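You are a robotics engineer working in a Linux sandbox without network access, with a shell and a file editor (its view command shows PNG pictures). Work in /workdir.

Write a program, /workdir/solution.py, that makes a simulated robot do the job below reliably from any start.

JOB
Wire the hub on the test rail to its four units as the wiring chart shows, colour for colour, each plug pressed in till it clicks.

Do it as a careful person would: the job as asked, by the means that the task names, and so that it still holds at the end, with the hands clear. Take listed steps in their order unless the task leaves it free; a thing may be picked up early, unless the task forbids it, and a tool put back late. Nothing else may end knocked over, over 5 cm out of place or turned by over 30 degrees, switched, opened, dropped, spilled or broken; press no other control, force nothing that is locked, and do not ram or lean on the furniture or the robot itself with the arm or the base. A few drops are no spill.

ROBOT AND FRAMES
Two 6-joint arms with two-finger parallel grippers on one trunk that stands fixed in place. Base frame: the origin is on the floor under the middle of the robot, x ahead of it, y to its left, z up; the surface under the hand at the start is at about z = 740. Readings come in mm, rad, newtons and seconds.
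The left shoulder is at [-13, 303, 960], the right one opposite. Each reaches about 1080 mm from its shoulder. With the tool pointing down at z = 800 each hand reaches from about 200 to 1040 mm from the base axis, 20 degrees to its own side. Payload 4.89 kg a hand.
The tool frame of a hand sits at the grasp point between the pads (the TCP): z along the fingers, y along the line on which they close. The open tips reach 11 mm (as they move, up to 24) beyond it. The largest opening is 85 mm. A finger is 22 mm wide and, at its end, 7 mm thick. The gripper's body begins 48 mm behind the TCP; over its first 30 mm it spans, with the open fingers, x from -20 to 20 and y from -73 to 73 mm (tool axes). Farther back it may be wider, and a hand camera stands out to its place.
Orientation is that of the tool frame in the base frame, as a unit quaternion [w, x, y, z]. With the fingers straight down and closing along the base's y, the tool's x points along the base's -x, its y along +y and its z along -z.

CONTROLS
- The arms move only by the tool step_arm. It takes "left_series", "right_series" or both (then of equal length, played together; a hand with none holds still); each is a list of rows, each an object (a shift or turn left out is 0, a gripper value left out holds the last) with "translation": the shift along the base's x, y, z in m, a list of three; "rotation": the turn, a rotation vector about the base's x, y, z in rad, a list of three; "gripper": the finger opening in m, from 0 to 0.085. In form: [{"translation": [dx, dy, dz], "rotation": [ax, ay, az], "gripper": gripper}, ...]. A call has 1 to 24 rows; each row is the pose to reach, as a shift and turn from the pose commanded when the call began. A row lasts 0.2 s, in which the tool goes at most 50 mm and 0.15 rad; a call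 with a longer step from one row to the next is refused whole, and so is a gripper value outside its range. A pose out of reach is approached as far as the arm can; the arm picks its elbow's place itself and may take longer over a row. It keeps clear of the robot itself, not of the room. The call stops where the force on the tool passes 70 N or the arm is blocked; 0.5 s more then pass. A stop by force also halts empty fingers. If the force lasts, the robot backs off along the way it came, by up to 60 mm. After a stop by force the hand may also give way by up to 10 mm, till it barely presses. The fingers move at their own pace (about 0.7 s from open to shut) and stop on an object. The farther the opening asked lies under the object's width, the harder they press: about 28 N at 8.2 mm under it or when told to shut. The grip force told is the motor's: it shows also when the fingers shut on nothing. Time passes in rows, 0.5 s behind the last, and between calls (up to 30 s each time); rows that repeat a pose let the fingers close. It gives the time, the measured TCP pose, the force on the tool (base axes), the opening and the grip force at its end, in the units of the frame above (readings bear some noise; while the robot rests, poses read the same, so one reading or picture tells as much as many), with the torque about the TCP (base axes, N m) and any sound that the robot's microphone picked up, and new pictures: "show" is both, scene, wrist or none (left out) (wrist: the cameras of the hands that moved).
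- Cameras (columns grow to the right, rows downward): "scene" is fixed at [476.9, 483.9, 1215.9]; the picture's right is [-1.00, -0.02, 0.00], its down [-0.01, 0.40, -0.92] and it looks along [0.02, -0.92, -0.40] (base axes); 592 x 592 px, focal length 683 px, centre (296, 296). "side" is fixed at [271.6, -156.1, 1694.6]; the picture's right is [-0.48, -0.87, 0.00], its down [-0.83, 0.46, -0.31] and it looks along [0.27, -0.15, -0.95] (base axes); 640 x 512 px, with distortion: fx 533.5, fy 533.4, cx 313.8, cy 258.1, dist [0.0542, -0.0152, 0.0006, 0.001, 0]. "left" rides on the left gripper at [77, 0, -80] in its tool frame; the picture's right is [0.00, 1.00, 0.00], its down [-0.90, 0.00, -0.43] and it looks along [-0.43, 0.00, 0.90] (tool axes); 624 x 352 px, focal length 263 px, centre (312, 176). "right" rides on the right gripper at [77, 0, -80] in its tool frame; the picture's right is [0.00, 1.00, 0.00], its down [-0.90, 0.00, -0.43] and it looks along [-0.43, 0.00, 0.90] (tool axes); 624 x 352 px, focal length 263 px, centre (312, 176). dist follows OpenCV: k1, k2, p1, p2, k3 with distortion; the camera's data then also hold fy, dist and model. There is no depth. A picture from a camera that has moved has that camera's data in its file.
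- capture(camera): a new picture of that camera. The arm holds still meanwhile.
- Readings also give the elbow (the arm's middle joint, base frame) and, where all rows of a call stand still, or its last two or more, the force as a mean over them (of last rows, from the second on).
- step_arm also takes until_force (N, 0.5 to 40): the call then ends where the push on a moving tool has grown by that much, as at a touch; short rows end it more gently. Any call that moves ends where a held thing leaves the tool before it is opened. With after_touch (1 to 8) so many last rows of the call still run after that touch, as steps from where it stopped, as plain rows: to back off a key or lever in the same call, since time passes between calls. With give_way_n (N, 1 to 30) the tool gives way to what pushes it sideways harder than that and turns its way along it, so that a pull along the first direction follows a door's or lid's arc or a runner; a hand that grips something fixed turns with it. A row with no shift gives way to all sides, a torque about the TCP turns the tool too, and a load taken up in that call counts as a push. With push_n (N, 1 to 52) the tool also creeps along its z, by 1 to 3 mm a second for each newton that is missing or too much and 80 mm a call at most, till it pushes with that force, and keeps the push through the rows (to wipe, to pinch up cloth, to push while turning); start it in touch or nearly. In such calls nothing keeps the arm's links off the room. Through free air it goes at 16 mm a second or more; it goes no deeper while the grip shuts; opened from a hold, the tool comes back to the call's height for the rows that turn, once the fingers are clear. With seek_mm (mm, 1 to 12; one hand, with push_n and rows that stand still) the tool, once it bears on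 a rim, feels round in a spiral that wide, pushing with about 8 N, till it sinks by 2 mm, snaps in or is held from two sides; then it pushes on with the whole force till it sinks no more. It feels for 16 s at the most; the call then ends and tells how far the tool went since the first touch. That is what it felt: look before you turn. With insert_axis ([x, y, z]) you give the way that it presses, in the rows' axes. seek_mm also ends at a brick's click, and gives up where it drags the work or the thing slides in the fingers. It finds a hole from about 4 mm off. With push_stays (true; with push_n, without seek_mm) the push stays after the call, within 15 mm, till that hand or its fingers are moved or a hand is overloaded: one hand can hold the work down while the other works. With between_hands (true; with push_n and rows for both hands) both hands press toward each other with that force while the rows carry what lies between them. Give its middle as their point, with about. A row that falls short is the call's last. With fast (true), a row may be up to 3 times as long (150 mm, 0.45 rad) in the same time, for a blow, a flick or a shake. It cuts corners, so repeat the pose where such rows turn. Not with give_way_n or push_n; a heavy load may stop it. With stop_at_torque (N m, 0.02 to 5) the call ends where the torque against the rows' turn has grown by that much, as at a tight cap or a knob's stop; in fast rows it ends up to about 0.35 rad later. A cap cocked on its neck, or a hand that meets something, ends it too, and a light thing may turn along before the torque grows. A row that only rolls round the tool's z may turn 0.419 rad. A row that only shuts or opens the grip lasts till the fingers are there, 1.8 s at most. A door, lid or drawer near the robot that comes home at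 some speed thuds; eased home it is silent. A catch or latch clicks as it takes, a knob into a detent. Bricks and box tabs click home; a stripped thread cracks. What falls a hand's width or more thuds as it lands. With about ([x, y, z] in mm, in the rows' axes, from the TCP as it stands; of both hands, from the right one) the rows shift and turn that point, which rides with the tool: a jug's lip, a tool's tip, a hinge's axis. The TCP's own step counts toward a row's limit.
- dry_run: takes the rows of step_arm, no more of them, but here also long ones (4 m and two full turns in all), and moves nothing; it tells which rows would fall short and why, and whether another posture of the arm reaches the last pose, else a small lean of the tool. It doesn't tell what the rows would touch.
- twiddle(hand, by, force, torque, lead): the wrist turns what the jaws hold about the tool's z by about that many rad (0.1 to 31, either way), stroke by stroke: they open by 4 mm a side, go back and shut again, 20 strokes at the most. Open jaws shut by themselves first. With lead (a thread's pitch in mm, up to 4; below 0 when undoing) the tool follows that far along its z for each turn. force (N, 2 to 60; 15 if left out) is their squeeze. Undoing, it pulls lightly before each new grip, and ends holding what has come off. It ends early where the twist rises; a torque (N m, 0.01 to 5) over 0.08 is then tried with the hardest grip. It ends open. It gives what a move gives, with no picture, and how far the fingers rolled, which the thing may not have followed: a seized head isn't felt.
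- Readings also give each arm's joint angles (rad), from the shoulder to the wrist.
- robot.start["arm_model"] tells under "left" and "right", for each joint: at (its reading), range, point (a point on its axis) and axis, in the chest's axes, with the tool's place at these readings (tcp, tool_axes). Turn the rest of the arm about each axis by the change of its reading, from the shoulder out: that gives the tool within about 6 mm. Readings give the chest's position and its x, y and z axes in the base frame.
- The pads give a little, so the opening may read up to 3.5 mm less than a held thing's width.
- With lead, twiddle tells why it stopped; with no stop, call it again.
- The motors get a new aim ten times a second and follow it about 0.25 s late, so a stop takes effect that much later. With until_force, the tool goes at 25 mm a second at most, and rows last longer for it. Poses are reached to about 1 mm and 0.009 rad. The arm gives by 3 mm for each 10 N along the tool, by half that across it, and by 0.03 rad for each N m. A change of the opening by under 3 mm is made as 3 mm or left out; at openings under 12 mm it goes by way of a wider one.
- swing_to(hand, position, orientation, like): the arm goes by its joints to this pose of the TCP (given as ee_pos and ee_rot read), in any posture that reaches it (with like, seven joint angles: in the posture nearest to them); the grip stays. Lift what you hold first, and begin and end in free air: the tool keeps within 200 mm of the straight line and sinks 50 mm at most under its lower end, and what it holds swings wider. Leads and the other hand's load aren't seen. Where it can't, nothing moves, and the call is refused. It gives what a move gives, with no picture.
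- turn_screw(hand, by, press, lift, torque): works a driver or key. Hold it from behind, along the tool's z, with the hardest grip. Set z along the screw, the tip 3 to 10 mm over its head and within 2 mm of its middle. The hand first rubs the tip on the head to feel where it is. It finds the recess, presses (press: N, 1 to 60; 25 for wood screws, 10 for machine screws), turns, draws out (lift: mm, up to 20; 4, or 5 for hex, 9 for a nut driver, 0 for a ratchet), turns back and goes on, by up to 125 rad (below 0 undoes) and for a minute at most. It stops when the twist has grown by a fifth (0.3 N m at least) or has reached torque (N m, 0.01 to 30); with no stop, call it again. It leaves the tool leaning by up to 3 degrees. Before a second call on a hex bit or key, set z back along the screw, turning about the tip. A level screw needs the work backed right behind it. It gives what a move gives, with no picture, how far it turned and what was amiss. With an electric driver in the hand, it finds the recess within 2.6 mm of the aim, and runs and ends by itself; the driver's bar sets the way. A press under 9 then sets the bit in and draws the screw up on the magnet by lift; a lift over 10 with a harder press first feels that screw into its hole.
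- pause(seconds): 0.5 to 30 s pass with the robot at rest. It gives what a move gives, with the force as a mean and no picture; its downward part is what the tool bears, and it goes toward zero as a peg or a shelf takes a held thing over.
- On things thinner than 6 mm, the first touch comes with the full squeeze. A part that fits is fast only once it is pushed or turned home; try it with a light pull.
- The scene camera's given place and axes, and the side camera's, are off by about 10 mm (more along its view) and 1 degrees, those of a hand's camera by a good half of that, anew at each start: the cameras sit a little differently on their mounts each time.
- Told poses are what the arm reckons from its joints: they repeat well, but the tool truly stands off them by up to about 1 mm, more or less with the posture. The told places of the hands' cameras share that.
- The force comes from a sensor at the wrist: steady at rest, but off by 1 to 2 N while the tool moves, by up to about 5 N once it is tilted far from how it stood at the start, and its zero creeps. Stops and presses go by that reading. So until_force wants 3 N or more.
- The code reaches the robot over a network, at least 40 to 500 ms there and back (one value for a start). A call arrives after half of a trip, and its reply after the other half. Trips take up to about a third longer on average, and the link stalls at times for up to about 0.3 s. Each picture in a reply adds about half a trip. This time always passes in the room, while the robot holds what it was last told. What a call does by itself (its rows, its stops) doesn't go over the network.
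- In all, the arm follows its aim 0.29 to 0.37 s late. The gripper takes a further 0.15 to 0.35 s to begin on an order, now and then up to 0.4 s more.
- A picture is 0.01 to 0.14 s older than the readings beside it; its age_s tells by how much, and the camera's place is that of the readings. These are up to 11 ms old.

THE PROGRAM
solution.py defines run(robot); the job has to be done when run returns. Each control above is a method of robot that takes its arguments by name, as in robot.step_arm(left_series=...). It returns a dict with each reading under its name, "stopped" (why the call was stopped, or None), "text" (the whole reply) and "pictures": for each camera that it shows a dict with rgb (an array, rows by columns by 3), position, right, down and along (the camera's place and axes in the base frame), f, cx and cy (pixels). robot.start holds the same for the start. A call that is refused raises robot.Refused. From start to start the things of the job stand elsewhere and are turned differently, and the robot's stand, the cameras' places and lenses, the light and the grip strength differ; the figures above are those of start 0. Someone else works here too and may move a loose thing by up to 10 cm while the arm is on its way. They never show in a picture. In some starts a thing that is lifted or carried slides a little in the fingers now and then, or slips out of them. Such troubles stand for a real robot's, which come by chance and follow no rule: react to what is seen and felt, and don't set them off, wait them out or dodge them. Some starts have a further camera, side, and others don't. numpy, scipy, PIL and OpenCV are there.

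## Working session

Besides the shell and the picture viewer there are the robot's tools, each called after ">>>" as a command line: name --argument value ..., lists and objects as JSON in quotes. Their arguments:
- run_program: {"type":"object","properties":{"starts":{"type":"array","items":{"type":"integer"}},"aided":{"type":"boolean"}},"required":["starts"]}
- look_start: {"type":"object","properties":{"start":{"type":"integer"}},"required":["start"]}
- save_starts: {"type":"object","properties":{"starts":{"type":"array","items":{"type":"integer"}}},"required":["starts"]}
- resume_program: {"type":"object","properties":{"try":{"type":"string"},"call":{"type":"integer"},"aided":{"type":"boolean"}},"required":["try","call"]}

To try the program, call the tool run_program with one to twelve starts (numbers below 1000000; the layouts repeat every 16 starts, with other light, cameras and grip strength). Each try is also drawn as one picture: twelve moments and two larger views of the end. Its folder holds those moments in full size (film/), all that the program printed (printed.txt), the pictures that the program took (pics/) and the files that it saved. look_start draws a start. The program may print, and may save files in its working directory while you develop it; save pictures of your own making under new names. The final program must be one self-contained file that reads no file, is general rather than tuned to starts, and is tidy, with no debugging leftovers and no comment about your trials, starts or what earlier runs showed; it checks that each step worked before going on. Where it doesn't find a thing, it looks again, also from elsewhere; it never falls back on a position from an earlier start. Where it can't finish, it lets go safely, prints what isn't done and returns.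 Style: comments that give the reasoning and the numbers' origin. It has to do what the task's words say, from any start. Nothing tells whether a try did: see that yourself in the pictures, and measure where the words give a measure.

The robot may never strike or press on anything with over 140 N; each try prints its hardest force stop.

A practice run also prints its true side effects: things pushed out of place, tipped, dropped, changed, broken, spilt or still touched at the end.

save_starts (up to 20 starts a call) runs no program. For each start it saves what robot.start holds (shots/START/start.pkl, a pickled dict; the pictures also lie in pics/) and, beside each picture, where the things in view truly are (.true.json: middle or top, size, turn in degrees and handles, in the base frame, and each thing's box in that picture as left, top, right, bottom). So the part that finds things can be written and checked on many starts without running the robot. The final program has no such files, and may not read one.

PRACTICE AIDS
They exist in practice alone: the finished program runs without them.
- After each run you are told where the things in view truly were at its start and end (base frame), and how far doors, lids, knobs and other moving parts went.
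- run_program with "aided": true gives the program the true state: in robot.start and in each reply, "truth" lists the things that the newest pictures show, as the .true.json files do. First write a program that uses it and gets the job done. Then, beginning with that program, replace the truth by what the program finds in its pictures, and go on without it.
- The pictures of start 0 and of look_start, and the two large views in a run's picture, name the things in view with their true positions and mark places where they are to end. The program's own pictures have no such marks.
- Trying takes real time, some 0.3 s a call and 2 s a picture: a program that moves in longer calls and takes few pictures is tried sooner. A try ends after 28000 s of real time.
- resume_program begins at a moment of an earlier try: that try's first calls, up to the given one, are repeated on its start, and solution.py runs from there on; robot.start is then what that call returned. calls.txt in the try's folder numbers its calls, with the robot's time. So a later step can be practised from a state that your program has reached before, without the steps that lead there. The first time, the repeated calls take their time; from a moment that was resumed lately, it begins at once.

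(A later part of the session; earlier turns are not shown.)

```bash
cd /workdir && cat src/f_fit.py src/g_chart.py src/h_scene.py src/i_plan.py
```

```text
# ---------------------------------------------------------------------------------------------
# A plug's exact pose, by drawing it over the pictures till the drawing fits
# ---------------------------------------------------------------------------------------------

def draw_plug(view, poses, pixels):
    """For each pose, the share of each pixel that each of the plug's 12 near faces covers."""
    eye = poses[0].to_local(view.camera.pos)
    quads, facing = [], []
    for part, (back, front, half_y, half_z) in enumerate(PLUG_PARTS):
        middle, half = np.array([(back + front) / 2, 0, 0]), np.array([(front - back) / 2, half_y, half_z])
        # The sleeve is round: a box that is turned to face the camera has the same outline.
        axes = turn(roll=np.degrees(np.arctan2(-eye[1], eye[2]))) if part == 0 else np.eye(3)
        toward = (eye - middle) @ axes
        for axis in range(3):
            corners = np.roll([[1, -1, -1], [1, 1, -1], [1, 1, 1], [1, -1, 1]], axis, axis=1) * half
            corners[:, axis] *= 1 if toward[axis] > 0 else -1
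            quads.append(corners @ axes.T + middle)
            facing.append(abs(toward[axis]) > half[axis])
    quads = np.float32([view.project(pose.to_world(quads)) for pose in poses])
    sides = np.roll(quads, -1, axis=2) - quads
    inward = sides[..., ::-1] * np.float32([1, -1]) / (np.linalg.norm(sides, axis=-1, keepdims=True) + 1e-6)
    inward *= np.sign(np.sum(inward * (quads.mean(axis=2, keepdims=True) - quads), -1, keepdims=True))
    depth = inward @ np.float32(pixels.T) - np.sum(inward * quads, -1, keepdims=True)
    edge = np.tanh(depth / 0.95) / 2        # an edge is blurred over about two pixels
    faces = np.maximum(edge[:, :, 0] + edge[:, :, 2], 0) * np.maximum(edge[:, :, 1] + edge[:, :, 3], 0)
    faces = (faces * np.float32(facing)[:, None]).reshape(len(poses), 4, 3, -1)
    # The parts stand in a row, so those nearer to the camera along it hide the others.
    free = np.ones((len(poses), 1, len(pixels)), np.float32)
    for part in np.argsort(np.maximum(PLUG_PARTS[:, 0] - eye[0], eye[0] - PLUG_PARTS[:, 1])):
        cover = np.minimum(faces[:, part].sum(axis=1, keepdims=True), 1)
        faces[:, part] *= free
        free = free * (1 - cover)
    return faces.reshape(len(poses), 12, -1).transpose(0, 2, 1)


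class Patch:
    """The pixels round a plug in one look, unmixed into the lead's colour and white. They are
    explained by evenly shaded faces over a background that is smooth on a coarse grid, so
    shadows and clutter do little harm."""

    def __init__(self, look, colour, pose):
        self.view = look.view
        per_mm = look.view.focal / np.linalg.norm(pose.pos - look.eye)
        mask = np.zeros(look.clear.shape, np.uint8)
        cv2.fillConvexPoly(mask, cv2.convexHull(np.int32(look.project(pose.to_world(PLUG_CORNERS)))), 1)
        margin = round(3 + 3 * per_mm)
        mask = cv2.dilate(mask, cv2.getStructuringElement(cv2.MORPH_ELLIPSE, (2 * margin + 1,) * 2))
        self.pixels = np.argwhere(mask)[:, ::-1]
        self.values = np.float32(np.linalg.pinv(np.transpose([PAINT[colour], WHITE])) @ look.light[mask > 0].T)
        cell = self.pixels / (3.0 + 2 * per_mm)
        knots = np.unique(np.concatenate([np.floor(cell) + d for d in itertools.product((0, 1), (0, 1))]), axis=0)
        self.smooth = np.float32(np.prod(np.maximum(1 - abs(cell[:, None] - knots), 0), axis=-1))
        self.ramps = np.float32((self.pixels - look.project(pose.pos)) / (8 * per_mm))
        # The shades' usual values, and how firmly (in pixels' worth) they are held to them: six
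        # coloured faces, six white ones, six ramps over the body's faces, and the background.
        counts = (6, 6, 6, len(knots))
        self.usual = np.float32(np.repeat([[0.8, 0, 0, 0], [0, 0.75, 0, 0.6]], counts, axis=1))
        self.hold = np.float32(np.repeat([[2, 100, 100, 0.1], [20, 1, 3, 0.05]], counts, axis=1))

    def equations(self, poses):
        """The misfit at poses[0] and its least-squares equations for steps to the other poses."""
        faces = draw_plug(self.view, poses, self.pixels)
        free = 1 - faces.sum(axis=2)
        faces = np.dstack([faces, faces[..., 6:9] * self.ramps[:, :1], faces[..., 6:9] * self.ramps[:, 1:]])
        basis = np.hstack([faces[0], free[0, :, None] * self.smooth])
        misfit, matrix, gradient = 0, 0, 0
        for values, usual, hold in zip(self.values, self.usual, self.hold):
            weight = np.ones(len(basis), np.float32)
            for _ in range(2):
                weighted = basis.T * weight
                normal = np.linalg.inv(weighted @ basis + np.diag(hold))
                shades = normal @ (weighted @ values + hold * usual)
                rest = values - basis @ shades
                weight = 1 / (1 + (rest / 0.15) ** 2)
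            slopes = (faces[1:] - faces[0]) @ shades[:18] + (free[1:] - free[0]) * (self.smooth @ shades[18:])
            taken_up = (basis @ (normal @ (weighted @ slopes.T))).T        # by a change of the shades
            misfit += -0.15 ** 2 * np.log(weight).sum() + hold @ (shades - usual) ** 2
            matrix += ((slopes - taken_up) * weight) @ slopes.T
            gradient += (slopes * weight) @ rest
        return misfit, matrix, gradient


def fit_plug(looks, colour, starts, expected, spread):
    """The pose that fits best, from any of the starts. It is drawn to `expected`, which is good
    to `spread` (mm and rad, in the plug's axes). Returns the pose and its misfit per pixel."""
    patches = [Patch(look, colour, expected) for look in looks]
    probe = np.array([0.1, 0.1, 0.1, 0.01, 0.01, 0.01])
    pull = 0.05 * (probe / spread) ** 2     # 0.05 is about the misfit that noise and shading add
    results = []
    for pose in starts:
        for _ in range(12):
            poses = [pose] + [pose.nudged(step) for step in np.diag(probe)]
            misfit, matrix, gradient = map(sum, zip(*(patch.equations(poses) for patch in patches)))
            off = pose.inverse() @ expected
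            off = np.concatenate([off.pos, Rotation.from_matrix(off.rot).as_rotvec()]) / probe
            step = np.linalg.solve(matrix + np.diag(pull + 5e-5), gradient + pull * off)
            pose = pose.nudged(step * probe * min(1.4, 20 / (abs(step).max() + 1e-9)))
            if abs(step).max() < 0.3:
                break
        results.append((misfit + pull @ off ** 2, pose))
    misfit, pose = min(results, key=lambda result: result[0])
    return pose, misfit / sum(len(patch.pixels) for patch in patches)


# ---------------------------------------------------------------------------------------------
# The chart
# ---------------------------------------------------------------------------------------------

def read_chart(view):
    """The two sockets of each colour, or None if this view doesn't show them plainly.

    The chart draws the units in their order on the rail, with a line going down from each
    socket. So a level cut just under the sockets meets eight lines, whose colours tell it all."""
    rays = view.rays(view.pixels)
    behind_rail = view.camera.pos + rays * (60 - view.camera.pos[0]) / np.maximum(rays[..., :1], 1e-3)
    on_chart = behind_rail[..., 2] > 75     # over the units, so no real lead is read
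    if on_chart.sum() < 2000:
        return None
    bright = view.rgb[on_chart & (view.darkest > np.percentile(view.darkest[on_chart], 80))]
    tints = tint_maps(view.rgb * np.float32(WHITE / np.median(bright, axis=0)))
    tally = Counter()
    for row in range(len(on_chart)):
        lines = []
        for colour, tint in tints.items():
            runs = ndimage.find_objects(ndimage.label((tint[row] > 0.45) & on_chart[row])[0])
            lines += [(view.on_level([run.start, row], -1e3)[1], colour) for run, in runs if 2 <= run.stop - run.start <= 14]
        order = tuple(colour for _, colour in sorted(lines, reverse=True))
        if sorted(order) == sorted(COLOURS * 2):
            tally[order] += 1
    if not tally or max(tally.values()) < max(3, 0.7 * sum(tally.values())):
        return None
    order = tally.most_common(1)[0][0]
    return {colour: [name for name, drawn in zip(SOCKETS, order) if drawn == colour] for colour in COLOURS}


# ---------------------------------------------------------------------------------------------
# What lies on the bench
# ---------------------------------------------------------------------------------------------

PLUG_SKIN = np.array([(x, y, z) for x in (-7, -2.5, 2.5, 7) for y in (-6, -2, 2, 6) for z in (-3, 3)]
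                     + [(x, y, 0) for x in (-11, 13) for y in (-3, 3)], float)


def seated_pose(socket):
    """A plug that is home: its body touches the socket's face."""
    return Pose(socket_point(socket) - [8, 0, 0], np.eye(3))


def right_way_up(plug):
    """A plug looks the same after half a turn about its nose; take the axes with z upward."""
    return plug if plug.rot[2, 2] >= 0 else plug.nudged([0, 0, 0, np.pi, 0, 0])


def settled(plug):
    """A plug that is seen to lie nearly flat on the bench does so exactly."""
    yaw, pitch, roll = angles(plug.rot)
    flat = plug.pos[2] < 6 and abs(pitch) < 5 and abs(roll) < 7
    return Pose([*plug.pos[:2], 5.0], turn(yaw)) if flat else plug


def nearest_looks(looks, plug, count):
    """The nearest looks in which the fingers hide little of this plug."""
    corners = plug.to_world(PLUG_CORNERS)
    clear = [look for look in looks if sample(look.clear, look.project(corners)).mean() > 0.8]
    return sorted(clear, key=lambda look: np.linalg.norm(look.eye - plug.pos))[:count]


def likeness_at(looks, colour, plug):
    return float(plug_likeness(looks, colour, plug.pos[None], right_way_up(plug).rot[None])[0])


Sighting = namedtuple("Sighting", "colour pose likeness misfit")


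class Scene:
    """The cables and the loose plugs, as a round of looks shows them."""

    def __init__(self, looks, seated):
        self.looks = looks
        self.cables = {colour: find_cable(looks, colour) for colour in COLOURS}
        self.seated = {socket: colour for socket, colour in seated.items()
                       if likeness_at(looks, colour, seated_pose(socket)) > 0.25}
        sightings = [sighting for colour in COLOURS for sighting in self.sight_plugs(colour)]
        # A cable that passes a foreign plug's nose looks like a boot on it. Of two claims to one
        # white body, that one stands whose drawing fits better.
        sightings = [s for s in sightings if not any(
            np.linalg.norm(other.pose.pos - s.pose.pos) < 9.5 and other.misfit < s.misfit for other in sightings)]
        sightings.sort(key=lambda s: -s.likeness)
        self.loose = {colour: [s.pose for s in sightings if s.colour == colour][:self.ends_left(colour)]
                      for colour in COLOURS}

    def ends_left(self, colour):
        return 2 - list(self.seated.values()).count(colour)

    def sight_plugs(self, colour):
        if not self.ends_left(colour):
            return
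        for likeness, rough in find_plugs(self.looks, colour, self.cables[colour]):
            looks = nearest_looks(self.looks, rough, 4)
            if likeness < 0.4 or not looks or any(
                    np.linalg.norm(rough.pos - seated_pose(socket).pos) < 14 for socket in self.seated):
                continue
            starts = [rough @ Pose(np.zeros(3), turn(roll=roll)) for roll in (0, 60, -60)]
            pose, misfit = fit_plug(looks, colour, starts, rough, np.array([5, 5, 5, 3, 0.5, 0.5]))
            likeness = likeness_at(self.looks, colour, pose)
            if likeness > 0.45:
                yield Sighting(colour, settled(right_way_up(pose)), likeness, misfit)

    def points(self, colour):
        """Points on one lead, with its plugs."""
        plugs = self.loose[colour] + [seated_pose(s) for s, c in self.seated.items() if c == colour]
        return np.concatenate([thinned(self.cables[colour], 4.0)] + [plug.to_world(PLUG_SKIN) for plug in plugs])

    def others(self, colour):
        return np.concatenate([self.points(other) for other in COLOURS if other != colour])


# ---------------------------------------------------------------------------------------------
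# Choosing where to take hold
# ---------------------------------------------------------------------------------------------

PLUG_OPENING = 23.0         # 4 mm of play on each side of the body
CABLE_OPENING = 16.0
YAW_RANGE = (-130.0, 150.0)     # what the last joint allows anywhere over the work area

Grip = namedtuple("Grip", "cost tool opening on_bench")


def hand_outline(opening):
    """Points on the gripper, the wrist, the gripper's cable box and the camera (tool frame)."""
    tiers = gripper_tiers(opening)
    points = []
    for height in [*range(0, 100, 6), 39, 55, 88, 130, 180, 240, 300]:
        _, x, y = max(tier for tier in tiers if tier[0] <= height)
        points += [(i * x, j * y, TIP - height) for i in (-1, 0, 1) for j in (-1, 0, 1) if i or j]
    return np.concatenate([points, box_corners((-66, -20, -135), (-40, 20, -85)),
                           box_corners((50, -24, -112), (104, 24, -66))])


def room(points):
    """The least distance of the points from what stands fixed on the bench."""
    x, y, z = points.T
    beside = abs(y) - 250
    return min(np.max([-x, z - 73, 39 - z, beside], axis=0).min(),          # the units
               np.max([8 - x, z - 40, beside], axis=0).min(),               # the rail under them
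               np.max([28 - x, z - 130, beside], axis=0).min(),             # their aerials
               np.max([0.81 * (60 + 0.72 * z - x), z - 270], axis=0).min(),     # the leaning chart
               np.max([315 - y, z - 80], axis=0).min(),                     # other work, to the left
               (y - WALL).min())


def reachable(tool, outline, margin):
    yaw = angles(tool.rot @ TOOL_DOWN)[0]
    return (tool.to_world(WRIST)[1] >= WRIST_LIMIT and YAW_RANGE[0] < yaw < YAW_RANGE[1]
            and room(tool.to_world(outline)) >= margin)


def backed(tool, distance):
    return tool.shifted(-distance * tool.rot[:, 2])


def raised(tool, height):
    """The tool, drawn back along its fingers till their tips are at least this high."""
    return backed(tool, max(0, height - tool.to_world([0, 0, TIP])[2]) / -tool.rot[2, 2])


def crowding(tool, opening, points):
    """How much of these points is in the gripper's way as it comes down along its fingers.
    What only the upper parts meet is brushed aside and counts less."""
    x, y, z = tool.to_local(points).T
    depth = np.max([np.min([half_x - abs(x), half_y - abs(y), TIP - z - height], axis=0)
                    for height, half_x, half_y in gripper_tiers(opening)], axis=0)
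    return float(np.sum(np.clip((depth + 3.5) / 3, 0, 1) * np.where(TIP - z < 18, 1, 0.15)))


def between_pads(held):
    """A plug's pose in the hand, as the pads allow it: along them and centred."""
    nose = held.rot[:, 0] * [1, 0, 1]
    nose /= np.linalg.norm(nose)
    roll = -np.arcsin(held.rot[1, 2])
    rot = np.transpose([nose, [0, 1, 0], np.cross(nose, [0, 1, 0])]) @ spin([roll, 0, 0])
    # A tilted grip bears on the body's upper edge and mid side: 2 mm above the plug's middle.
    return Pose([held.pos[0], 2 * np.sin(roll), held.pos[2]], rot)


def tool_for_plug(socket, held):
    """The tool's pose with the held plug home in the socket, or None if there is none.

    The slot easily turns a plug toward square with the pads, but not away from it, and a picture
    may show 4 degrees too much. So the tool leans that much less than the picture asks. Near the
    wall it may have to lean more, by up to the slot's play of 2.5 degrees."""
    first = np.clip(-np.degrees(np.arcsin(held.rot[1, 2])), -4, 4)
    for roll in np.arange(first, min(first, -2.5) - 0.01, -0.25):
        tool = seated_pose(socket) @ Pose(np.zeros(3), turn(roll=roll)) @ held.inverse()
        if tool.to_world(WRIST)[1] >= WRIST_LIMIT:
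            return tool if reachable(tool, hand_outline(15), -0.5) else None
    return None


def grip_on_plug(scene, colour, plug, socket):
    """The best grip across a plug's body that also gets it into the socket (if one is given).

    The pads end 3.5 mm short of the body's front, to stay off the socket's face. Tilted by 15.5
    degrees about the nose, one pad takes the body's upper edge and the other's tip its side. The
    plug then turns by some 4 degrees till friction holds it, and the 11 that are left keep the
    wrist off the wall while the plug is level."""
    own = scene.points(colour)
    x, y, z = plug.to_local(own).T
    between_jaws = ((x > -17) & (x < 16) & (np.hypot(y, z) < 9.5)) | ((x > -45) & (x <= -17) & (abs(y) < 7.5))
    points = np.concatenate([own[~between_jaws], scene.others(colour)])
    outline = hand_outline(PLUG_OPENING)
    grips = []
    for lean, tilt in itertools.product((2, 12, 22), (0, -6, 6, -15.5)):
        down = turn(roll=tilt) @ -UP
        rot = turn(roll=tilt) @ turn(pitch=lean) @ TOOL_DOWN
        tips = np.array([4.5 - 11 * np.cos(np.radians(lean)), 0, 0])
        tool = plug @ Pose(tips - TIP * rot[:, 2], rot)
        # From the plug's axis the tips go down to the bench, or as deep as suits the grip.
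        sinks, deepest = -(plug.rot @ down)[2], 8 if tilt > -10 else 0.5
        if sinks < 0.6:
            continue
        to_bench = (tool.to_world(outline)[:, 2].min() - 0.3) / sinks
        depth = min(to_bench, deepest)
        tool = tool.shifted(plug.rot @ down * depth)
        overlap = depth + 5 - 7.4 * abs(np.sin(np.radians(tilt))) + 5 * np.sin(np.radians(lean))
        if overlap < 2 or not (reachable(tool, outline, 2) and reachable(raised(tool, 90), outline, 10)):
            continue
        if socket and not tool_for_plug(socket, between_pads(tool.inverse() @ plug)):
            continue
        cost = crowding(tool, PLUG_OPENING, points) + 0.05 * lean + 0.06 * abs(tilt) + 0.25 * max(0, 7 - overlap)
        grips.append(Grip(cost, tool, PLUG_OPENING, to_bench < deepest))
    return min(grips, key=lambda grip: grip.cost, default=None)


def grip_on_cable(scene, colour, unwanted, motion):
    """The best grip on a cable for dragging it by `motion`. `unwanted` rates a point for it.
    The tool may lean along the cable, which reaches what lies by the wall."""
    cable, own, others = scene.cables[colour], scene.points(colour), scene.others(colour)
    outline = hand_outline(CABLE_OPENING)
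    best = None
    for point in sorted(thinned(cable, 6.0), key=unwanted):
        if best and best.cost < unwanted(point):
            break
        near = cable[np.linalg.norm(cable - point, axis=1) < 9]
        if len(near) < 5 or any(np.linalg.norm(plug.pos - point) < 34 for plug in scene.loose[colour]):
            continue
        middle = near.mean(axis=0)
        along = np.linalg.svd(near[:, :2] - middle[:2])[2][0]
        yaw = np.degrees(np.arctan2(along[1], along[0]))
        x, y, z = Pose(middle, turn(yaw)).to_local(own).T
        points = np.concatenate([own[(abs(y) > 6) | (abs(z) > 25)], others])
        for flip, lean in itertools.product((0, 180), (-15, 15, -30, 30, -45)):
            rot = turn(yaw + flip, lean) @ TOOL_DOWN
            # The pads' lowest corners go 10 mm under the cable, or down to the bench.
            corner = rot @ [11 * np.sign(lean), 0, TIP]
            tool = Pose([*middle[:2], max(middle[2] - 10, 0.3)] - corner, rot)
            cost = unwanted(point) + 0.03 * abs(lean) + 0.002 * abs(angles(rot @ TOOL_DOWN)[0])
            if best and best.cost < cost:
                continue
            end = motion @ tool
            turned = angles(end.rot @ TOOL_DOWN)[0] - angles(rot @ TOOL_DOWN)[0]
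            if (abs(turned) < 150 and tool.to_world(outline)[:, 2].min() > 0 and reachable(tool, outline, 6)
                    and reachable(raised(tool, 90), outline, 10) and reachable(end, outline, 6)):
                cost += crowding(tool, CABLE_OPENING, points) + 0.3 * crowding(end, CABLE_OPENING, others)
                if not best or cost < best.cost:
                    best = Grip(cost, tool, CABLE_OPENING, middle[2] < 10)
    return best


def flat_motion(start, heading, end, new_heading):
    """The motion over the bench that takes a point and a heading (degrees) to new ones."""
    return Pose([*end[:2], 0], turn(new_heading)) @ Pose([*start[:2], 0], turn(heading)).inverse()


def lanes(scene):
    """For each lead a place along the rail, near its own and 95 mm from the next."""
    middles = {colour: cable[:, 1].mean() for colour, cable in scene.cables.items() if len(cable)}
    order = sorted(middles, key=middles.get)
    steps = 95.0 * np.arange(len(order))
    even = isotonic_regression([middles[colour] for colour in order] - steps).x
    return dict(zip(order, np.clip(even, -105, 250 - steps[-1]) + steps))
```

```bash
cd /workdir && cat dev.py off.py sm.py lg.sh top.py x3.py; ls runs; du -sh runs; df -h /workdir
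```

```text
# ======================= DEV ONLY =======================
import pickle as _pk, time as _tm, traceback as _tb
_LOG = open('log.txt', 'w')
_REC = []
ROUNDS = 18
def _fmt(x):
    if isinstance(x, Pose): return '<%s|%s>' % (','.join('%.1f' % v for v in x.pos), ','.join('%.0f' % v for v in angles(x.rot if x.rot[2, 2] > -0.3 else x.rot @ TOOL_DOWN)))
    if isinstance(x, Grip): return 'G(%.1f %s)' % (x.cost, _fmt(x.tool))
    if isinstance(x, (tuple, list)): return '[' + ' '.join(_fmt(v) for v in x) + ']'
    if isinstance(x, np.ndarray): return str(np.round(x, 1).tolist())
    if isinstance(x, (float, np.floating)): return '%.2f' % x
    if isinstance(x, (Scene, Look, View)): return ''
    return str(x)
def _log(*a):
    _LOG.write(' '.join(_fmt(v) for v in a) + '\n'); _LOG.flush()
_N = [0]; _FEED = None
_move = Hand.move
def _dmove(self, *t, **k):
    if not hasattr(self.robot, '_wrapped'):
        f = self.robot.step_arm
        def g(**kw):
            _N[0] += 1
            r = f(**kw)
            bad = [k for k in r if 'leant' in k]
            if bad: _log('  !!', _N[0], bad); print('LEANT', bad)
            return r
        self.robot.step_arm = g; self.robot._wrapped = 1
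    ok = _move(self, *t, **k)
    r = self.reply
    if k.get('rest') == 3 and _FEED is not None: _FEED.append((self.pose.pos, self.force))
    elif (not ok and k.get('step') != 0.8) or r.get('heard') or k.get('rest') == 7:
        _log('    call', _N[0], 't', r['time_s'], self.pose, 'w', self.width, 'F', self.force, (r['stopped'] or '')[:70].replace('stopped in row', '').replace('(right hand)', ''), r.get('heard') or '')
    return ok
Hand.move = _dmove
def _wrap(name):
    f = getattr(Wiring, name)
    def g(self, *a):
        _log(' >' + name, _N[0], *a)
        out = f(self, *a)
        if out is not None: _log(' <' + name, out)
        return out
    setattr(Wiring, name, g)
for _n in ('drag', 'free_plug', 'wire', 'put_back', 'topple'):
    if hasattr(Wiring, _n): _wrap(_n)
def _wrapout(name):
    f = getattr(Wiring, name)
    def g(self, *a):
        out = f(self, *a)
        _log('  =' + name, _N[0], out)
        return out
    setattr(Wiring, name, g)
for _n in ('line_up', 'carry', 'pick_plug'): _wrapout(_n)
_press = Wiring.press_home
def _dpress(self, home):
    global _FEED
    _FEED = []
    out = _press(self, home)
    z = _FEED[0][1]
    _log('  =press', _N[0], 'CLICK' if out else 'miss', ' '.join('%.1f:%.0f' % (p[0] - home.pos[0], z[0] - f[0]) for p, f in _FEED if z[0] - f[0] > 2), 'yz', (_FEED[-1][0] - home.pos)[1:], (_FEED[-1][1] - z)[1:], 'w', self.hand.width)
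    _FEED = None
    return out
Wiring.press_home = _dpress
def _wrapfn(name, show):
    f = globals()[name]
    def g(*a):
        out = f(*a)
        _log('   ', name, show(out))
        return out
    globals()[name] = g
_wrapfn('fit_rail_and_mount', lambda o: (o[0], o[1][:3], o[1][3:] * 1000, o[2], o[3])); _wrapfn('read_chart', lambda o: o)
_spot = spot_socket
def spot_socket(view, rail, name, reach):
    out = _spot(view, rail, name, reach)
    if reach == 2.5 and (out is None or abs(out - socket_point(name)).max() > 0.8): _log('    spot', None if out is None else out - socket_point(name))
    return out
_look = Hand.look
def _dlook(self, *t, **k):
    v = _look(self, *t, **k)
    p = dict(self.reply['pictures']['right']); p['rgb'] = cv2.imencode('.png', np.asarray(p['rgb']))[1]
    v.number = len(_REC)
    _REC.append((_N[0], p, (self.frame.pos, self.frame.rot), self.mount, (self.pose.pos, self.pose.rot), self.width, self.reply.get('truth')))
    return v
Hand.look = _dlook
_survey = Wiring.survey
def _dsurvey(self):
    t = _tm.process_time()
    before = dict(self.seated)
    s = _survey(self)
    _log('SURVEY call', _N[0], 'looks', s.looks[0].view.number, 't', self.hand.reply['time_s'], 'cpu %.0f' % (_tm.process_time() - t), 'seated', len(s.seated),
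         'LOST' if len(before) > len(s.seated) else '', ' '.join('%.2f' % likeness_at(s.looks, c, seated_pose(k)) for k, c in before.items()))
    _log('  ', *[(c[0], s.loose[c]) for c in COLOURS if s.ends_left(c)])
    return s
Wiring.survey = _dsurvey
_run = run
def run(robot):
    t = _tm.time()
    try:
        _run(robot)
    except Exception:
        _log(_tb.format_exc()); print(_tb.format_exc()[-600:])
    _log('END real', _tm.time() - t)
    _pk.dump(_REC, open('rec.pkl', 'wb'))
import pickle, time, glob
for f in sorted(glob.glob('/workdir/src/[a-p]_*.py')): exec(compile(open(f).read(), f, 'exec'))
def view_of(r, rail, mount):
    w,x,y,z=r['right_ee_rot']
    tool=rail.inverse()@Pose(r['right_ee_pos'],Rotation.from_quat([x,y,z,w]).as_matrix())
    return View(r['pictures']['right'],rail,mount,tool,r['right_grip_width'])
def load(s):
    log,p,r,m=pickle.load(open(f'runs/010_start{s}/out2.pkl','rb'))
    rail=Pose(p,r)
    return log,rail,m
def truth(log,rail):
    T={}
    for l in log:
        for t in l.get('truth',[]):
            if 'lead plug' in t['name']: T[(t['name'].split()[0],tuple(t['centre']))]=(t['name'].split()[0],rail.to_local(t['centre']),t['yaw']+90,t['tilt'],t['foot_top_z'])
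    return list(T.values())
def recs(run):
    out=[]
    for n,p,fr,mount,tool,w,tr in pickle.load(open(f'/workdir/runs/{run}/rec.pkl','rb')):
        out.append((n,p,Pose(*fr),mount,Pose(*tool),w,tr))
    return out
def view_rec(r):
    p=dict(r[1]); p['rgb']=cv2.imdecode(p['rgb'],1)
    return View(p,r[2],r[3],r[4],r[5])
def overlay(v,plug,scale=8,half=42):
    c=v.project(plug.to_world([2,0,0])).astype(int); x0,y0=c-half
    im=cv2.resize(np.uint8(v.rgb[y0:y0+2*half,x0:x0+2*half]),None,fx=scale,fy=scale,interpolation=cv2.INTER_CUBIC)
    for a,b,y,z in PLUG_PARTS[1:]:
        P=((v.project(plug.to_world(box_corners((a,-y,-z),(b,y,z))))-[x0,y0]+0.5)*scale).astype(int)
        for i,j in [(1,3),(3,7),(7,5),(5,1),(0,1),(2,3),(0,2)]: cv2.line(im,tuple(P[i].tolist()),tuple(P[j].tolist()),(255,0,255),1)
    return im[...,::-1]
# one line a run: the sequence of actions
import sys,glob,re
for d in sorted(sum((glob.glob(f'/workdir/runs/{a}_start*') for a in sys.argv[1:]),[])):
    out=[];last=None
    try: L=open(d+'/log.txt').read().split('\n')
    except: continue
    for l in L:
        if l.startswith('SURVEY') and 'LOST' in l: out.append('LOST')
        elif l.startswith(' >free_plug'): out.append('free:'+l.split()[2][0]); last='free'
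        elif l.startswith(' >drag'):
            if last!='free': out.append('d')
            last=None
        elif l.startswith(' >wire'):
            m=re.search(r'\d+ +(\w+) <.*?> (\w+ ?\d?) G\(([\d.]+)',l); out.append('%s>%s%s'%(m[1][0],m[2][:1]+m[2].strip()[-1] if 'HUB' in m[2] else m[2][:3],'(%s)'%m[3] if float(m[3])>2.5 else ''))
        elif '=press' in l:
            f=max([int(x.split(':')[1]) for x in l.split() if ':' in x and x[0] in '-0123456789']+[0])
            out[-1]+=('!' if 'CLICK' in l else 'x')+(str(f) if f>16 and 'CLICK' in l else '')
        elif '=carry' in l and 'False' in l: out[-1]+='[carry]'
        elif '=line_up' in l and 'None' in l: out[-1]+='[line]'
        elif '=pick_plug' in l and 'None' in l: out[-1]+='[pick]'
        elif l.startswith(' >topple'): out.append('topple')
        elif l.startswith(' >') and not l.startswith(' >put_back'): out.append(l.split()[0][1:])
        elif 'pop' in l.split()[-1:] or 'thud' in l: out.append(l.split()[-1].upper())
        elif '!!' in l: out.append('LEANT')
        elif 'Traceback' in l: out.append('CRASH')
    print(d.split('/')[-1],' '.join(out),L[-2][9:13] if len(L)>1 else '')
#!/bin/bash
# compact view of a run's log: lg.sh RUN [all]
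if [ -n "$2" ]; then cut -c1-260 runs/$1/log.txt | sed 's/: the force on the tool changed.*//; s/\.0\b//g'; else
grep -v "^   \[\|read_chart\|=carry .* True\|w [23]\.[0-9]* F\|w 1[45]\.[0-9]* F .*\]  $" runs/$1/log.txt | sed 's/: the force on the tool changed.*//; s/\.0\b//g; s/ G(\([0-9.]*\) <[^|]*|\([^>]*\)>)/ G\1|\2/; s/^SURVEY call \([0-9]*\) looks \([0-9]*\) t [0-9.]* cpu [0-9]* seated \([0-9]*\) \(LOST\)\?.*/S\1 L\2 n\3 \4/' | cut -c1-170; fi
# top.py RUN LOOK... : mosaic of looks
from off import *
import sys
R=recs(sys.argv[1]); ims=[cv2.imdecode(R[int(i)][1]['rgb'],1)[...,::-1] for i in sys.argv[2:]]
ims=[np.uint8(np.clip(i*(150/np.median(i)),0,255)) for i in ims]
if len(ims)%2: ims.append(ims[0]*0)
cv2.imwrite('v/a.png',np.vstack([np.hstack(ims[i:i+2]) for i in range(0,len(ims),2)]))

def _run(robot):
    job = Wiring(robot); H = job.hand
    H.work_in(Pose([686.54, -269.46, 740.75], turn(np.degrees(0.00077))))
    H.mount = np.array([-5.63415, -1.34862, -4.37424, 0.00592, 0.00571, -0.00035]); H.wrist_limit = WRIST_LIMIT
    scene = job.survey()
    plug = min(scene.loose['blue'], key=lambda p: p.pos[1])
    grip = grip_on_plug(scene, 'blue', plug, 'TELEMETRY')
    held = job.pick_plug(scene, 'blue', plug, 'TELEMETRY', grip)
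    job.carry('TELEMETRY', held, True)
    print(job.insert('blue', 'TELEMETRY', held))
    job.let_go(PLUG_OPENING)
    job.survey()
002_start0
003_start0
004_start0
005_start0
006_start0
007_start0
008_start0
010_start11
010_start15
010_start19
010_start25
010_start28
010_start6
011_start0
012_start0
013_start0
014_start0
015_start0
016_start0
017_start0
018_start0
019_start0
019_start19
020_start1
020_start12
020_start14
020_start2
020_start4
020_start5
1.3G	runs
Filesystem      Size  Used Avail Use% Mounted on
/dev/vda        252G  2.9G   79G   4% /
```

```bash
cd /workdir && python sm.py 019 020; ./lg.sh 020_start5 all | sed -n 1,140p | cut -c1-220
```

```text
019_start0 d d d d r>H2! r>REC! y>AIR! y>H3! g>H1! g>COM! b>TEL! b>H4! 382.
019_start19 d d d r>H2! r>REC! g>H1! g>COM! y>AIR! free:y y>H3! b>TEL(2.8)xxxxxx b>TELxxxxxx b>TELx!25 b>H4x!19 629.
020_start1 d d d r>H2! r>REC! g>H1! g>COM! y>AIR! free:y y>H3! b>TEL[carry] b>TEL! b>H4! 419.
020_start12 d d d r>H2! r>REC! y>AIR! y>H3! g>H1! free:g free:g g>COM! free:b b>TEL! b>H4! 461.
020_start14 d d y>AIR! y>H3! r>H2! d free:r r>REC! d free:g g>H1! g>COMx! b>TEL! b>H4! 476.
020_start2 d d d d y>AIR! d d y>H3! r>H2! r>RECxxxxxx r>REC! g>H1! g>COM! b>TEL! b>H4! 555.
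020_start4 d d d d y>AIR! d y>H3! r>H2! free:r d free:r r>REC! g>COM! g>H1x! b>TEL! b>H4! 532.
020_start5 d d d d y>AIR[line] g>H1! g>COM! r>H2! free:r free:r POP LOST d d r>REC! free:r d free:r r>H2[line] r>H2! 525.
    fit_rail_and_mount [<686.2,-270.4,739.7|0,-0,0> [-3.9, -2.1, 0.8] [-3.5, -1.5, -12.2] 48 0.12]
    read_chart {'red': ['RECEIVER', 'HUB 2'], 'yellow': ['AIRSPEED', 'HUB 3'], 'green': ['HUB 1', 'COMPASS'], 'blue': ['HUB 4', 'TELEMETRY']}
SURVEY call 17 looks 8 t 45.80 cpu 5 seated 0  
   [r [<-42.5,-50.2,5|-7,-0,0> <-39.2,-1.8,5|-8,-0,0>]] [y [<-147.3,127.7,5|-21,-0,0> <-129.9,172.5,5|-21,-0,0>]] [g [<-108.2,-138.1,5|-7,-0,0> <-113.3,-185.6,5|-6,-0,0>]] [b [<-94.9,32.1,6.2|12,-3,0> <-101.2,80.8,5|13,-
 >drag 17 G(1 <-286.9,204.5,26.6|73,30,0>) <7.8,89.3,0|21,-0,0>
    call 23 t 65.20 <-287.5,204.4,26.8|73,30,-0> w 3.20 F [-0.5, 0.5, 0.8]  
SURVEY call 35 looks 15 t 91.10 cpu 5 seated 0  
   [r [<-42.5,-50.2,5|-7,-0,0> <-39.3,-1.9,5|-9,-0,0>]] [y [<-175.3,184.5,5|-8,-0,0> <-179.9,134.5,5|-9,-0,0>]] [g [<-108.2,-138.1,5|-7,-0,0> <-113.5,-185.8,5|-6,-0,0>]] [b [<-95.1,32.2,6.4|12,-4,1> <-101.2,80.9,5|13,-0,
 >drag 35 G(1.2 <-252,18.6,26.6|-74,-30,-0>) <-90.7,9.4,0|-12,-0,0>
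    call 41 t 110.60 <-251.5,17.9,27|-74,-30,0> w 2.80 F [-0.1, 1.3, 1]  
SURVEY call 53 looks 22 t 137.90 cpu 5 seated 0  
   [r [<-42.6,-50.3,5|-7,-0,0> <-39.2,-2.1,5|-8,-0,0>]] [y [<-175.4,184.2,5|-8,-0,0> <-180.1,134,5|-10,-0,0>]] [g [<-108.3,-138.2,5|-6,-0,0> <-113.5,-185.8,5|-6,-0,0>]] [b [<-180.8,32,5|-12,-0,0> <-173.2,80.7,5|-11,-0,0>
 >drag 53 G(0.8 <-197.4,-10,26.3|90,15,0>) <-138.4,19.2,0|4,-0,0>
    call 59 t 157.70 <-197.7,-10.1,26.7|90,15,0> w 2.80 F [0.2, 0.5, 0.7]  
SURVEY call 71 looks 29 t 186.60 cpu 5 seated 0  
   [r [<-177.4,-36.9,5|-4,-0,0> <-179.3,16.1,5|-2,-0,0>]] [y [<-175.4,184.5,5|-8,-0,0> <-180.1,134.2,5|-9,-0,0>]] [g [<-108.2,-138.2,5|-7,-0,0> <-113.4,-185.8,5|-6,-0,0>]] [b [<-180.7,32.5,5|-12,-0,0> <-173.1,80.9,5|-11,
 >drag 71 G(1.2 <-264.7,-143.9,26.6|86,-30,0>) <-87.2,68.5,0|7,-0,0>
    call 77 t 206.50 <-265.1,-143.8,26.7|86,-30,0> w 2.80 F [0.2, -0.8, -0.5]  
SURVEY call 89 looks 36 t 233.40 cpu 6 seated 0  
   [r [<-177.6,-37,5|-4,-0,0> <-179.4,15.8,5|-2,-0,0>]] [y [<-175.4,184.2,5|-8,-0,0> <-180.2,134,5|-9,-0,0>]] [g [<-185.1,-165.3,5|-18,-0,0> <-182.9,-113.4,6.6|-16,0,-2>]] [b [<-180.9,32.2,6|-12,-1,-1> <-173.2,80.7,5|-11
 >wire 89  yellow <-180.2,134,5|-9,-0,0> AIRSPEED G(0.1 <-187.4,135.2,24.7|-9,2,0>)
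    call 97 t 254.40 <-185.5,135.7,24.9|-9,2,0> w 15.20 F [-0, -0.1, 0.9]  
  =pick_plug 97 <-5.7,-0,20.2|0,-2,0>
  =carry 99 True
  =line_up 100 [None None]
 >put_back 100 G(0.1 <-187.4,135.2,24.7|-9,2,0>)
SURVEY call 113 looks 45 t 300.90 cpu 6 seated 0  
   [r [<-177.4,-37,5|-4,-0,0> <-179.2,15.9,5|-2,-0,0>]] [y [<-153.9,218,5|4,-0,0> <-179.4,133,5|-14,-0,0>]] [g [<-184.9,-165.2,5|-18,-0,0> <-182.9,-113.6,5|-16,-0,0>]] [b [<-180.8,32.4,5|-12,-0,0> <-173.2,80.7,5|-11,-0,0
 >wire 113  green <-182.9,-113.6,5|-16,-0,0> HUB 1 G(0.1 <-190,-111.6,24.7|-16,2,0>)
    call 121 t 322.20 <-188.6,-111.2,24.7|-15,2,-0> w 15.20 F [0.2, 0.2, 0.7]  
  =pick_plug 121 <-6,0,19.9|0,-2,-0>
  =carry 123 True
  =line_up 124 [<-6.1,0.1,19.8|-0,-2,-3> <-14.6,50.8,73.9|0,2,0>]
  =press 135 CLICK -6.8:3 -6.4:5 -5.6:8 -4.4:10 -3.6:12 -3.1:14 0.1:9 yz [0.1, -0] [0.3, -1.2] w 14.80
SURVEY call 145 looks 54 t 376.40 cpu 6 seated 1  0.62
   [r [<-177.5,-36.9,5|-4,-0,0> <-178.5,15.9,6.4|-2,2,0>]] [y [<-154.1,218,5|4,-0,0> <-179.5,133,5|-14,-0,0>]] [g [<-199.9,-94.8,6.8|-96,-4,1>]] [b [<-182.8,32.9,6.4|-12,2,1> <-173.3,80.8,5|-11,-0,0>]]
 >wire 145  green <-199.9,-94.8,6.8|-96,-4,1> COMPASS G(0.1 <-199.6,-88.5,25|-96,-2,1>)
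    call 153 t 399.50 <-199.5,-88,25.4|-96,-1,1> w 15.20 F [-0.3, 0.1, 1.3]  
  =pick_plug 153 <-6.2,0,18.4|-0,-3,-1>
  =carry 155 True
  =line_up 156 [<-5.6,0.1,18.8|-0,-3,-2> <-14.5,-125.1,72.6|0,3,-0>]
  =press 166 CLICK -8.1:3 -7.2:4 -6.4:7 -6.2:11 -4.6:11 -4.4:12 -1:8 yz [0.5, 0.9] [0.8, -1.3] w 15.20
SURVEY call 176 looks 63 t 446.50 cpu 5 seated 2  0.62 0.59
   [r [<-177.4,-36.8,5|-4,-0,0> <-179,16,5|-2,-0,0>]] [y [<-153.7,218.1,5|4,-0,0> <-179.3,133,5|-14,-0,0>]] [b [<-180.9,32.5,5|-12,-0,0> <-173.2,80.8,5|-11,-0,0>]]
 >wire 176  red <-177.4,-36.8,5|-4,-0,0> HUB 2 G(0.1 <-184.7,-36.3,24.7|-4,2,0>)
    call 184 t 466.20 <-184.7,-35.5,24.9|-4,2,0> w 14.80 F [-0.2, 0.3, 1]  
  =pick_plug 184 <-7.4,-0,20.2|0,-2,0>
  =carry 186 True
  =line_up 187 [<-7.5,0,20.1|-0,-0,-1> <-15.6,17,74.3|-0,0,0>]
  =press 198 CLICK -6.1:4 -5.8:6 -5.6:9 -4.2:10 -3.5:12 -2.7:14 0.3:9 yz [0.1, 0.3] [-1.2, -0] w 14.80
SURVEY call 208 looks 72 t 516.40 cpu 5 seated 3  0.61 0.60 0.58
   [r [<-10.1,33.5,4.6|0,-4,65>]] [y [<-154,217.9,5|4,-0,0> <-179.4,133.1,5|-14,-0,0>]] [b [<-173.2,80.8,5|-11,-0,0> <-180.6,33.3,5|-11,-0,0>]]
 >free_plug 208  red <-10.1,33.5,4.6|0,-4,65>
 >drag 208 G(2.3 <-53.6,15.9,67.7|6,15,-0>) <-175.1,-58.6,0|-0,-0,0>
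    call 213 t 530.90 <-53.1,15.5,67.7|6,15,-0> w 2.40 F [-0.7, 0, 0.4]  
    call 214 t 532.30 <-54.9,14.3,72.8|6,15,-0> w 2.40 F [-1, -0.5, -0.9]  3 
 <free_plug True
SURVEY call 224 looks 79 t 550.90 cpu 5 seated 3  0.62 0.58 0.53
   [r [<-10.1,31.1,4.8|-10,-1,68>]] [y [<-153.9,218,5|4,-0,0> <-179.4,133,5|-14,-0,0>]] [b [<-173.2,80.8,5|-11,-0,0> <-180.7,33.2,5|-11,-0,0>]]
 >free_plug 224  red <-10.1,31.1,4.8|-10,-1,68>
 >drag 224 G(2.7 <-60.7,13.8,71.2|7,-15,0>) <-169.8,-54,0|10,-0,0>
    call 229 t 565.50 <-60.7,14.3,72.2|7,-15,0> w 2.80 F [0.3, 0.4, 0.5]  
    call 230 t 566.90 <-63.8,13.3,78.1|7,-15,0> w 2.80 F [-3.3, 0.1, 0.7]  3 
 <free_plug True
SURVEY call 240 looks 86 t 584.60 cpu 5 seated 2 LOST 0.62 0.59 0.00
   [r [<-14.5,1.5,7.2|-0,-5,1>]] [y [<-153.8,218,5|4,-0,0> <-179.3,133,5|-14,-0,0>]] [b [<-173.2,80.8,5|-11,-0,0> <-181.8,33.7,3.8|-11,-14,2>]]
 >drag 240 G(1.5 <-166.1,40.3,26.6|64,30,0>) <-162.8,-8.3,0|13,-0,0>
    call 246 t 603.50 <-165.1,40,26.8|64,30,0> w 2.80 F [-0.6, 0.7, 0.8]  
SURVEY call 258 looks 93 t 631.80 cpu 6 seated 2  0.64 0.62
   [r [<-169,45.2,6.1|9,-3,-0> <-155.5,-23.1,5|-2,-0,0>]] [y [<-178.9,133,5|-14,-0,0>]] [b [<-190.9,16.4,5|-17,-0,0> <-172.9,80.9,5|-11,-0,0>]]
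 >drag 258 G(0.6 <-276.2,154.8,26.3|-20,-15,0>) <-31.3,91,0|13,-0,0>
    call 260 t 640.20 <-230.5,179.6,26.8|-21,-15,-1> w 16.00 F [0.2, 0.7, 1.3]  1 
SURVEY call 270 looks 100 t 658.30 cpu 4 seated 2  0.61 0.58
   [r [<-169.3,45.1,5|9,-0,0> <-156,-23,5|-2,-0,0>]] [y [<-153.8,218,5|4,-0,0> <-179.4,133.1,5|-14,-0,0>]] [b [<-191.2,16.3,5|-17,-0,0> <-173.2,80.8,5|-11,-0,0>]]
 >wire 270  red <-169.3,45.1,5|9,-0,0> RECEIVER G(0.1 <-176.5,43.9,24.7|9,2,0>)
    call 278 t 676.90 <-175.7,44.1,24.9|9,2,-0> w 15.20 F [-0.1, -0.2, 0.8]  
  =pick_plug 278 <-7,0,20.2|-0,-2,-0>
  =carry 280 True
  =line_up 281 [<-7.2,0,19.6|0,-3,-1> <-16,205,73.7|-0,3,0>]
  =press 292 CLICK -5.2:4 -4.9:6 -4:11 -3.5:11 -2.5:13 0.6:9 yz [-0, 0.1] [1.2, -0.9] w 14.80
SURVEY call 302 looks 109 t 730.70 cpu 6 seated 3  0.62 0.58 0.61
   [r [<-200.6,23.9,8.3|-99,-4,12>]] [y [<-169.7,134.1,5|-17,-0,0> <-154.4,218.4,5|6,-0,0>]] [b [<-173.6,80.9,5|-11,-0,0> <-180.9,41.7,6.2|-9,-2,2>]]
 >free_plug 302  red <-200.6,23.9,8.3|-99,-4,12>
 >drag 302 G(1.9 <-189.1,101.1,26.3|83,15,0>) <3.8,235,0|45,-0,0>
    call 307 t 750.10 <-188.6,100.4,26.8|83,15,-0> w 2.80 F [-0.4, 0.7, 0.8]  
    call 309 t 755.90 <-201.3,172.6,29.2|128,15,-0> w 2.80 F [-0.5, 0.6, 2.5]  4 
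 <free_plug True
SURVEY call 319 looks 116 t 777.50 cpu 6 seated 3  0.62 0.57 0.62
   [r [<-189.9,123.8,10.5|-95,-9,15>]] [y [<-160.2,216.6,5|-2,-0,0> <-169.2,180.4,5|3,-0,0>]] [b [<-162.9,117.6,5|24,-0,0>]]
 >drag 319 G(1.2 <-318.1,79.9,26.6|-78,-30,0>) <-39.8,-64.4,0|-12,-0,0>
    call 325 t 797.90 <-317.8,78.8,27.9|-78,-30,-0> w 2.00 F [-0.4, 1.4, 0.7]  
SURVEY call 337 looks 123 t 822.00 cpu 5 seated 3  0.62 0.58 0.63
   [r [<-198.2,119,8.7|-99,-8,12>]] [y [<-160.3,216.5,5|-2,-0,0> <-168.8,180.2,5|3,-0,0>]] [b [<-181.5,102.6,5|22,-0,0> <-180.7,143.2,6|19,1,-1>]]
 >free_plug 337  red <-198.2,119,8.7|-99,-8,12>
 >drag 337 G(4 <-185.3,228.5,26.6|77,30,0>) <69.3,121,0|45,-0,0>
    call 343 t 842.50 <-185.5,229.2,26.7|78,30,-0> w 2.80 F [-0.6, 0.8, 1]  
    call 344 t 846.90 <-219,156.7,33.9|119,30,-1> w 2.80 F [2.1, 1.5, 1.1]  11 
 <free_plug True
SURVEY call 354 looks 130 t 868.40 cpu 7 seated 3  0.62 0.58 0.36
   [r [<-179.9,55.2,6.9|-80,-4,-1>]] [y [<-185.1,165.8,5|-17,-0,0> <-187.2,149.6,5|-6,-0,0>]] [b [<-163,31.2,5|-11,-0,0> <-177.4,133.5,5|12,-0,0>]]
 >wire 354  red <-179.9,55.2,6.9|-80,-4,-1> HUB 2 G(0.1 <-180.6,61.1,25.1|-80,-2,-1>)
    call 362 t 891.10 <-181.1,62.4,25.1|-80,-2,-1> w 15.20 F [-0.1, 0.4, 0.4]  
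  =pick_plug 362 <-6.9,0,17.8|0,-3,-1>
  =carry 364 True
  =line_up 365 [None None]
 >put_back 365 G(0.1 <-180.6,61.1,25.1|-80,-2,-1>)
    call 368 t 918.30 <-180.6,60.6,26.3|-80,-2,-1> w 15.20 F [0, 0.4, 0.7]  10 
SURVEY call 378 looks 139 t 938.60 cpu 6 seated 3  0.62 0.57 0.39
   [r [<-178.7,54.3,7.1|-80,-5,-1>]] [y [<-185.1,165.9,5|-17,-0,0> <-187.3,149.5,5|-6,-0,0>]] [b [<-162.9,30.8,5|-11,-0,0> <-177.1,133.7,5|12,-0,0>]]
 >wire 378  red <-178.7,54.3,7.1|-80,-5,-1> HUB 2 G(0.1 <-179.4,60.2,25.2|-80,-3,-1>)
    call 386 t 961.00 <-179.5,60.8,25.4|-80,-2,-1> w 14.80 F [0.1, 0.1, 0.7]  
  =pick_plug 386 <-6.3,0,18|-0,-3,-1>
  =carry 388 True
  =line_up 389 [<-6,0,18.4|0,0,-1> <-13.9,17,72.7|-0,-0,-0>]
  =press 399 CLICK -7.9:3 -7.1:4 -6.7:6 -6:8 -4.5:10 -3.8:13 -0.6:8 yz [0.3, 1] [0.7, -0.4] w 14.80
END real 525.13
```

```bash
cd /workdir && cat t14.py; ls runs/020_start5; ls shots
```

```text
from off import *
R=recs('020_start5'); ims=[]
for r in R:
    if r[0] in (100,365):
        col='yellow' if r[0]==100 else 'red'
        held=between_pads(Pose([-5.7,0,20.2] if r[0]==100 else [-6.9,0,17.8],TOOL_DOWN@turn(0,-2,0)))
        t=max((t for t in r[6] if 'lead plug' in t['name']),key=lambda t:-np.linalg.norm(r[2].to_local(t['centre'])-r[4].pos))
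        print(r[4].to_local(r[2].to_local(t['centre'])).round(1),t['tilt'])
        look=Look(view_rec(r)); e=r[4]@held
        for s in [e]+[e.nudged([x,0,0,0,p,0]) for x in (-3,3) for p in (-.3,.3)]:
            p,m=fit_plug([look],col,[s],e,np.array([3,1,1,.1,.3,.1])); q=r[4].inverse()@p
            print(q.pos.round(1),angles(TOOL_DOWN@q.rot).round(),round(m*1000,2),boot_seen(look,col,p))
        print(np.median(look.view.rgb,axis=(0,1)), (look.view.rgb/look.light)[0,0])
        ims.append(np.uint8(np.clip(overlay(look.view,e,5,38)*1.6,0,255)))
        ims.append(cv2.resize(np.uint8(look.view.rgb[...,::-1]),(674,380)))
cv2.imwrite('v/a.png',np.vstack([np.hstack(ims[:2]),np.hstack(ims[2:])]))
calls.txt
film
film.png
log.txt
pics
printed.txt
rec.pkl
solution.py
0
1
10
11
12
13
14
15
16
17
18
19
2
20
21
22
23
24
25
26
27
28
29
3
30
31
32
33
34
35
4
5
6
7
8
9
```

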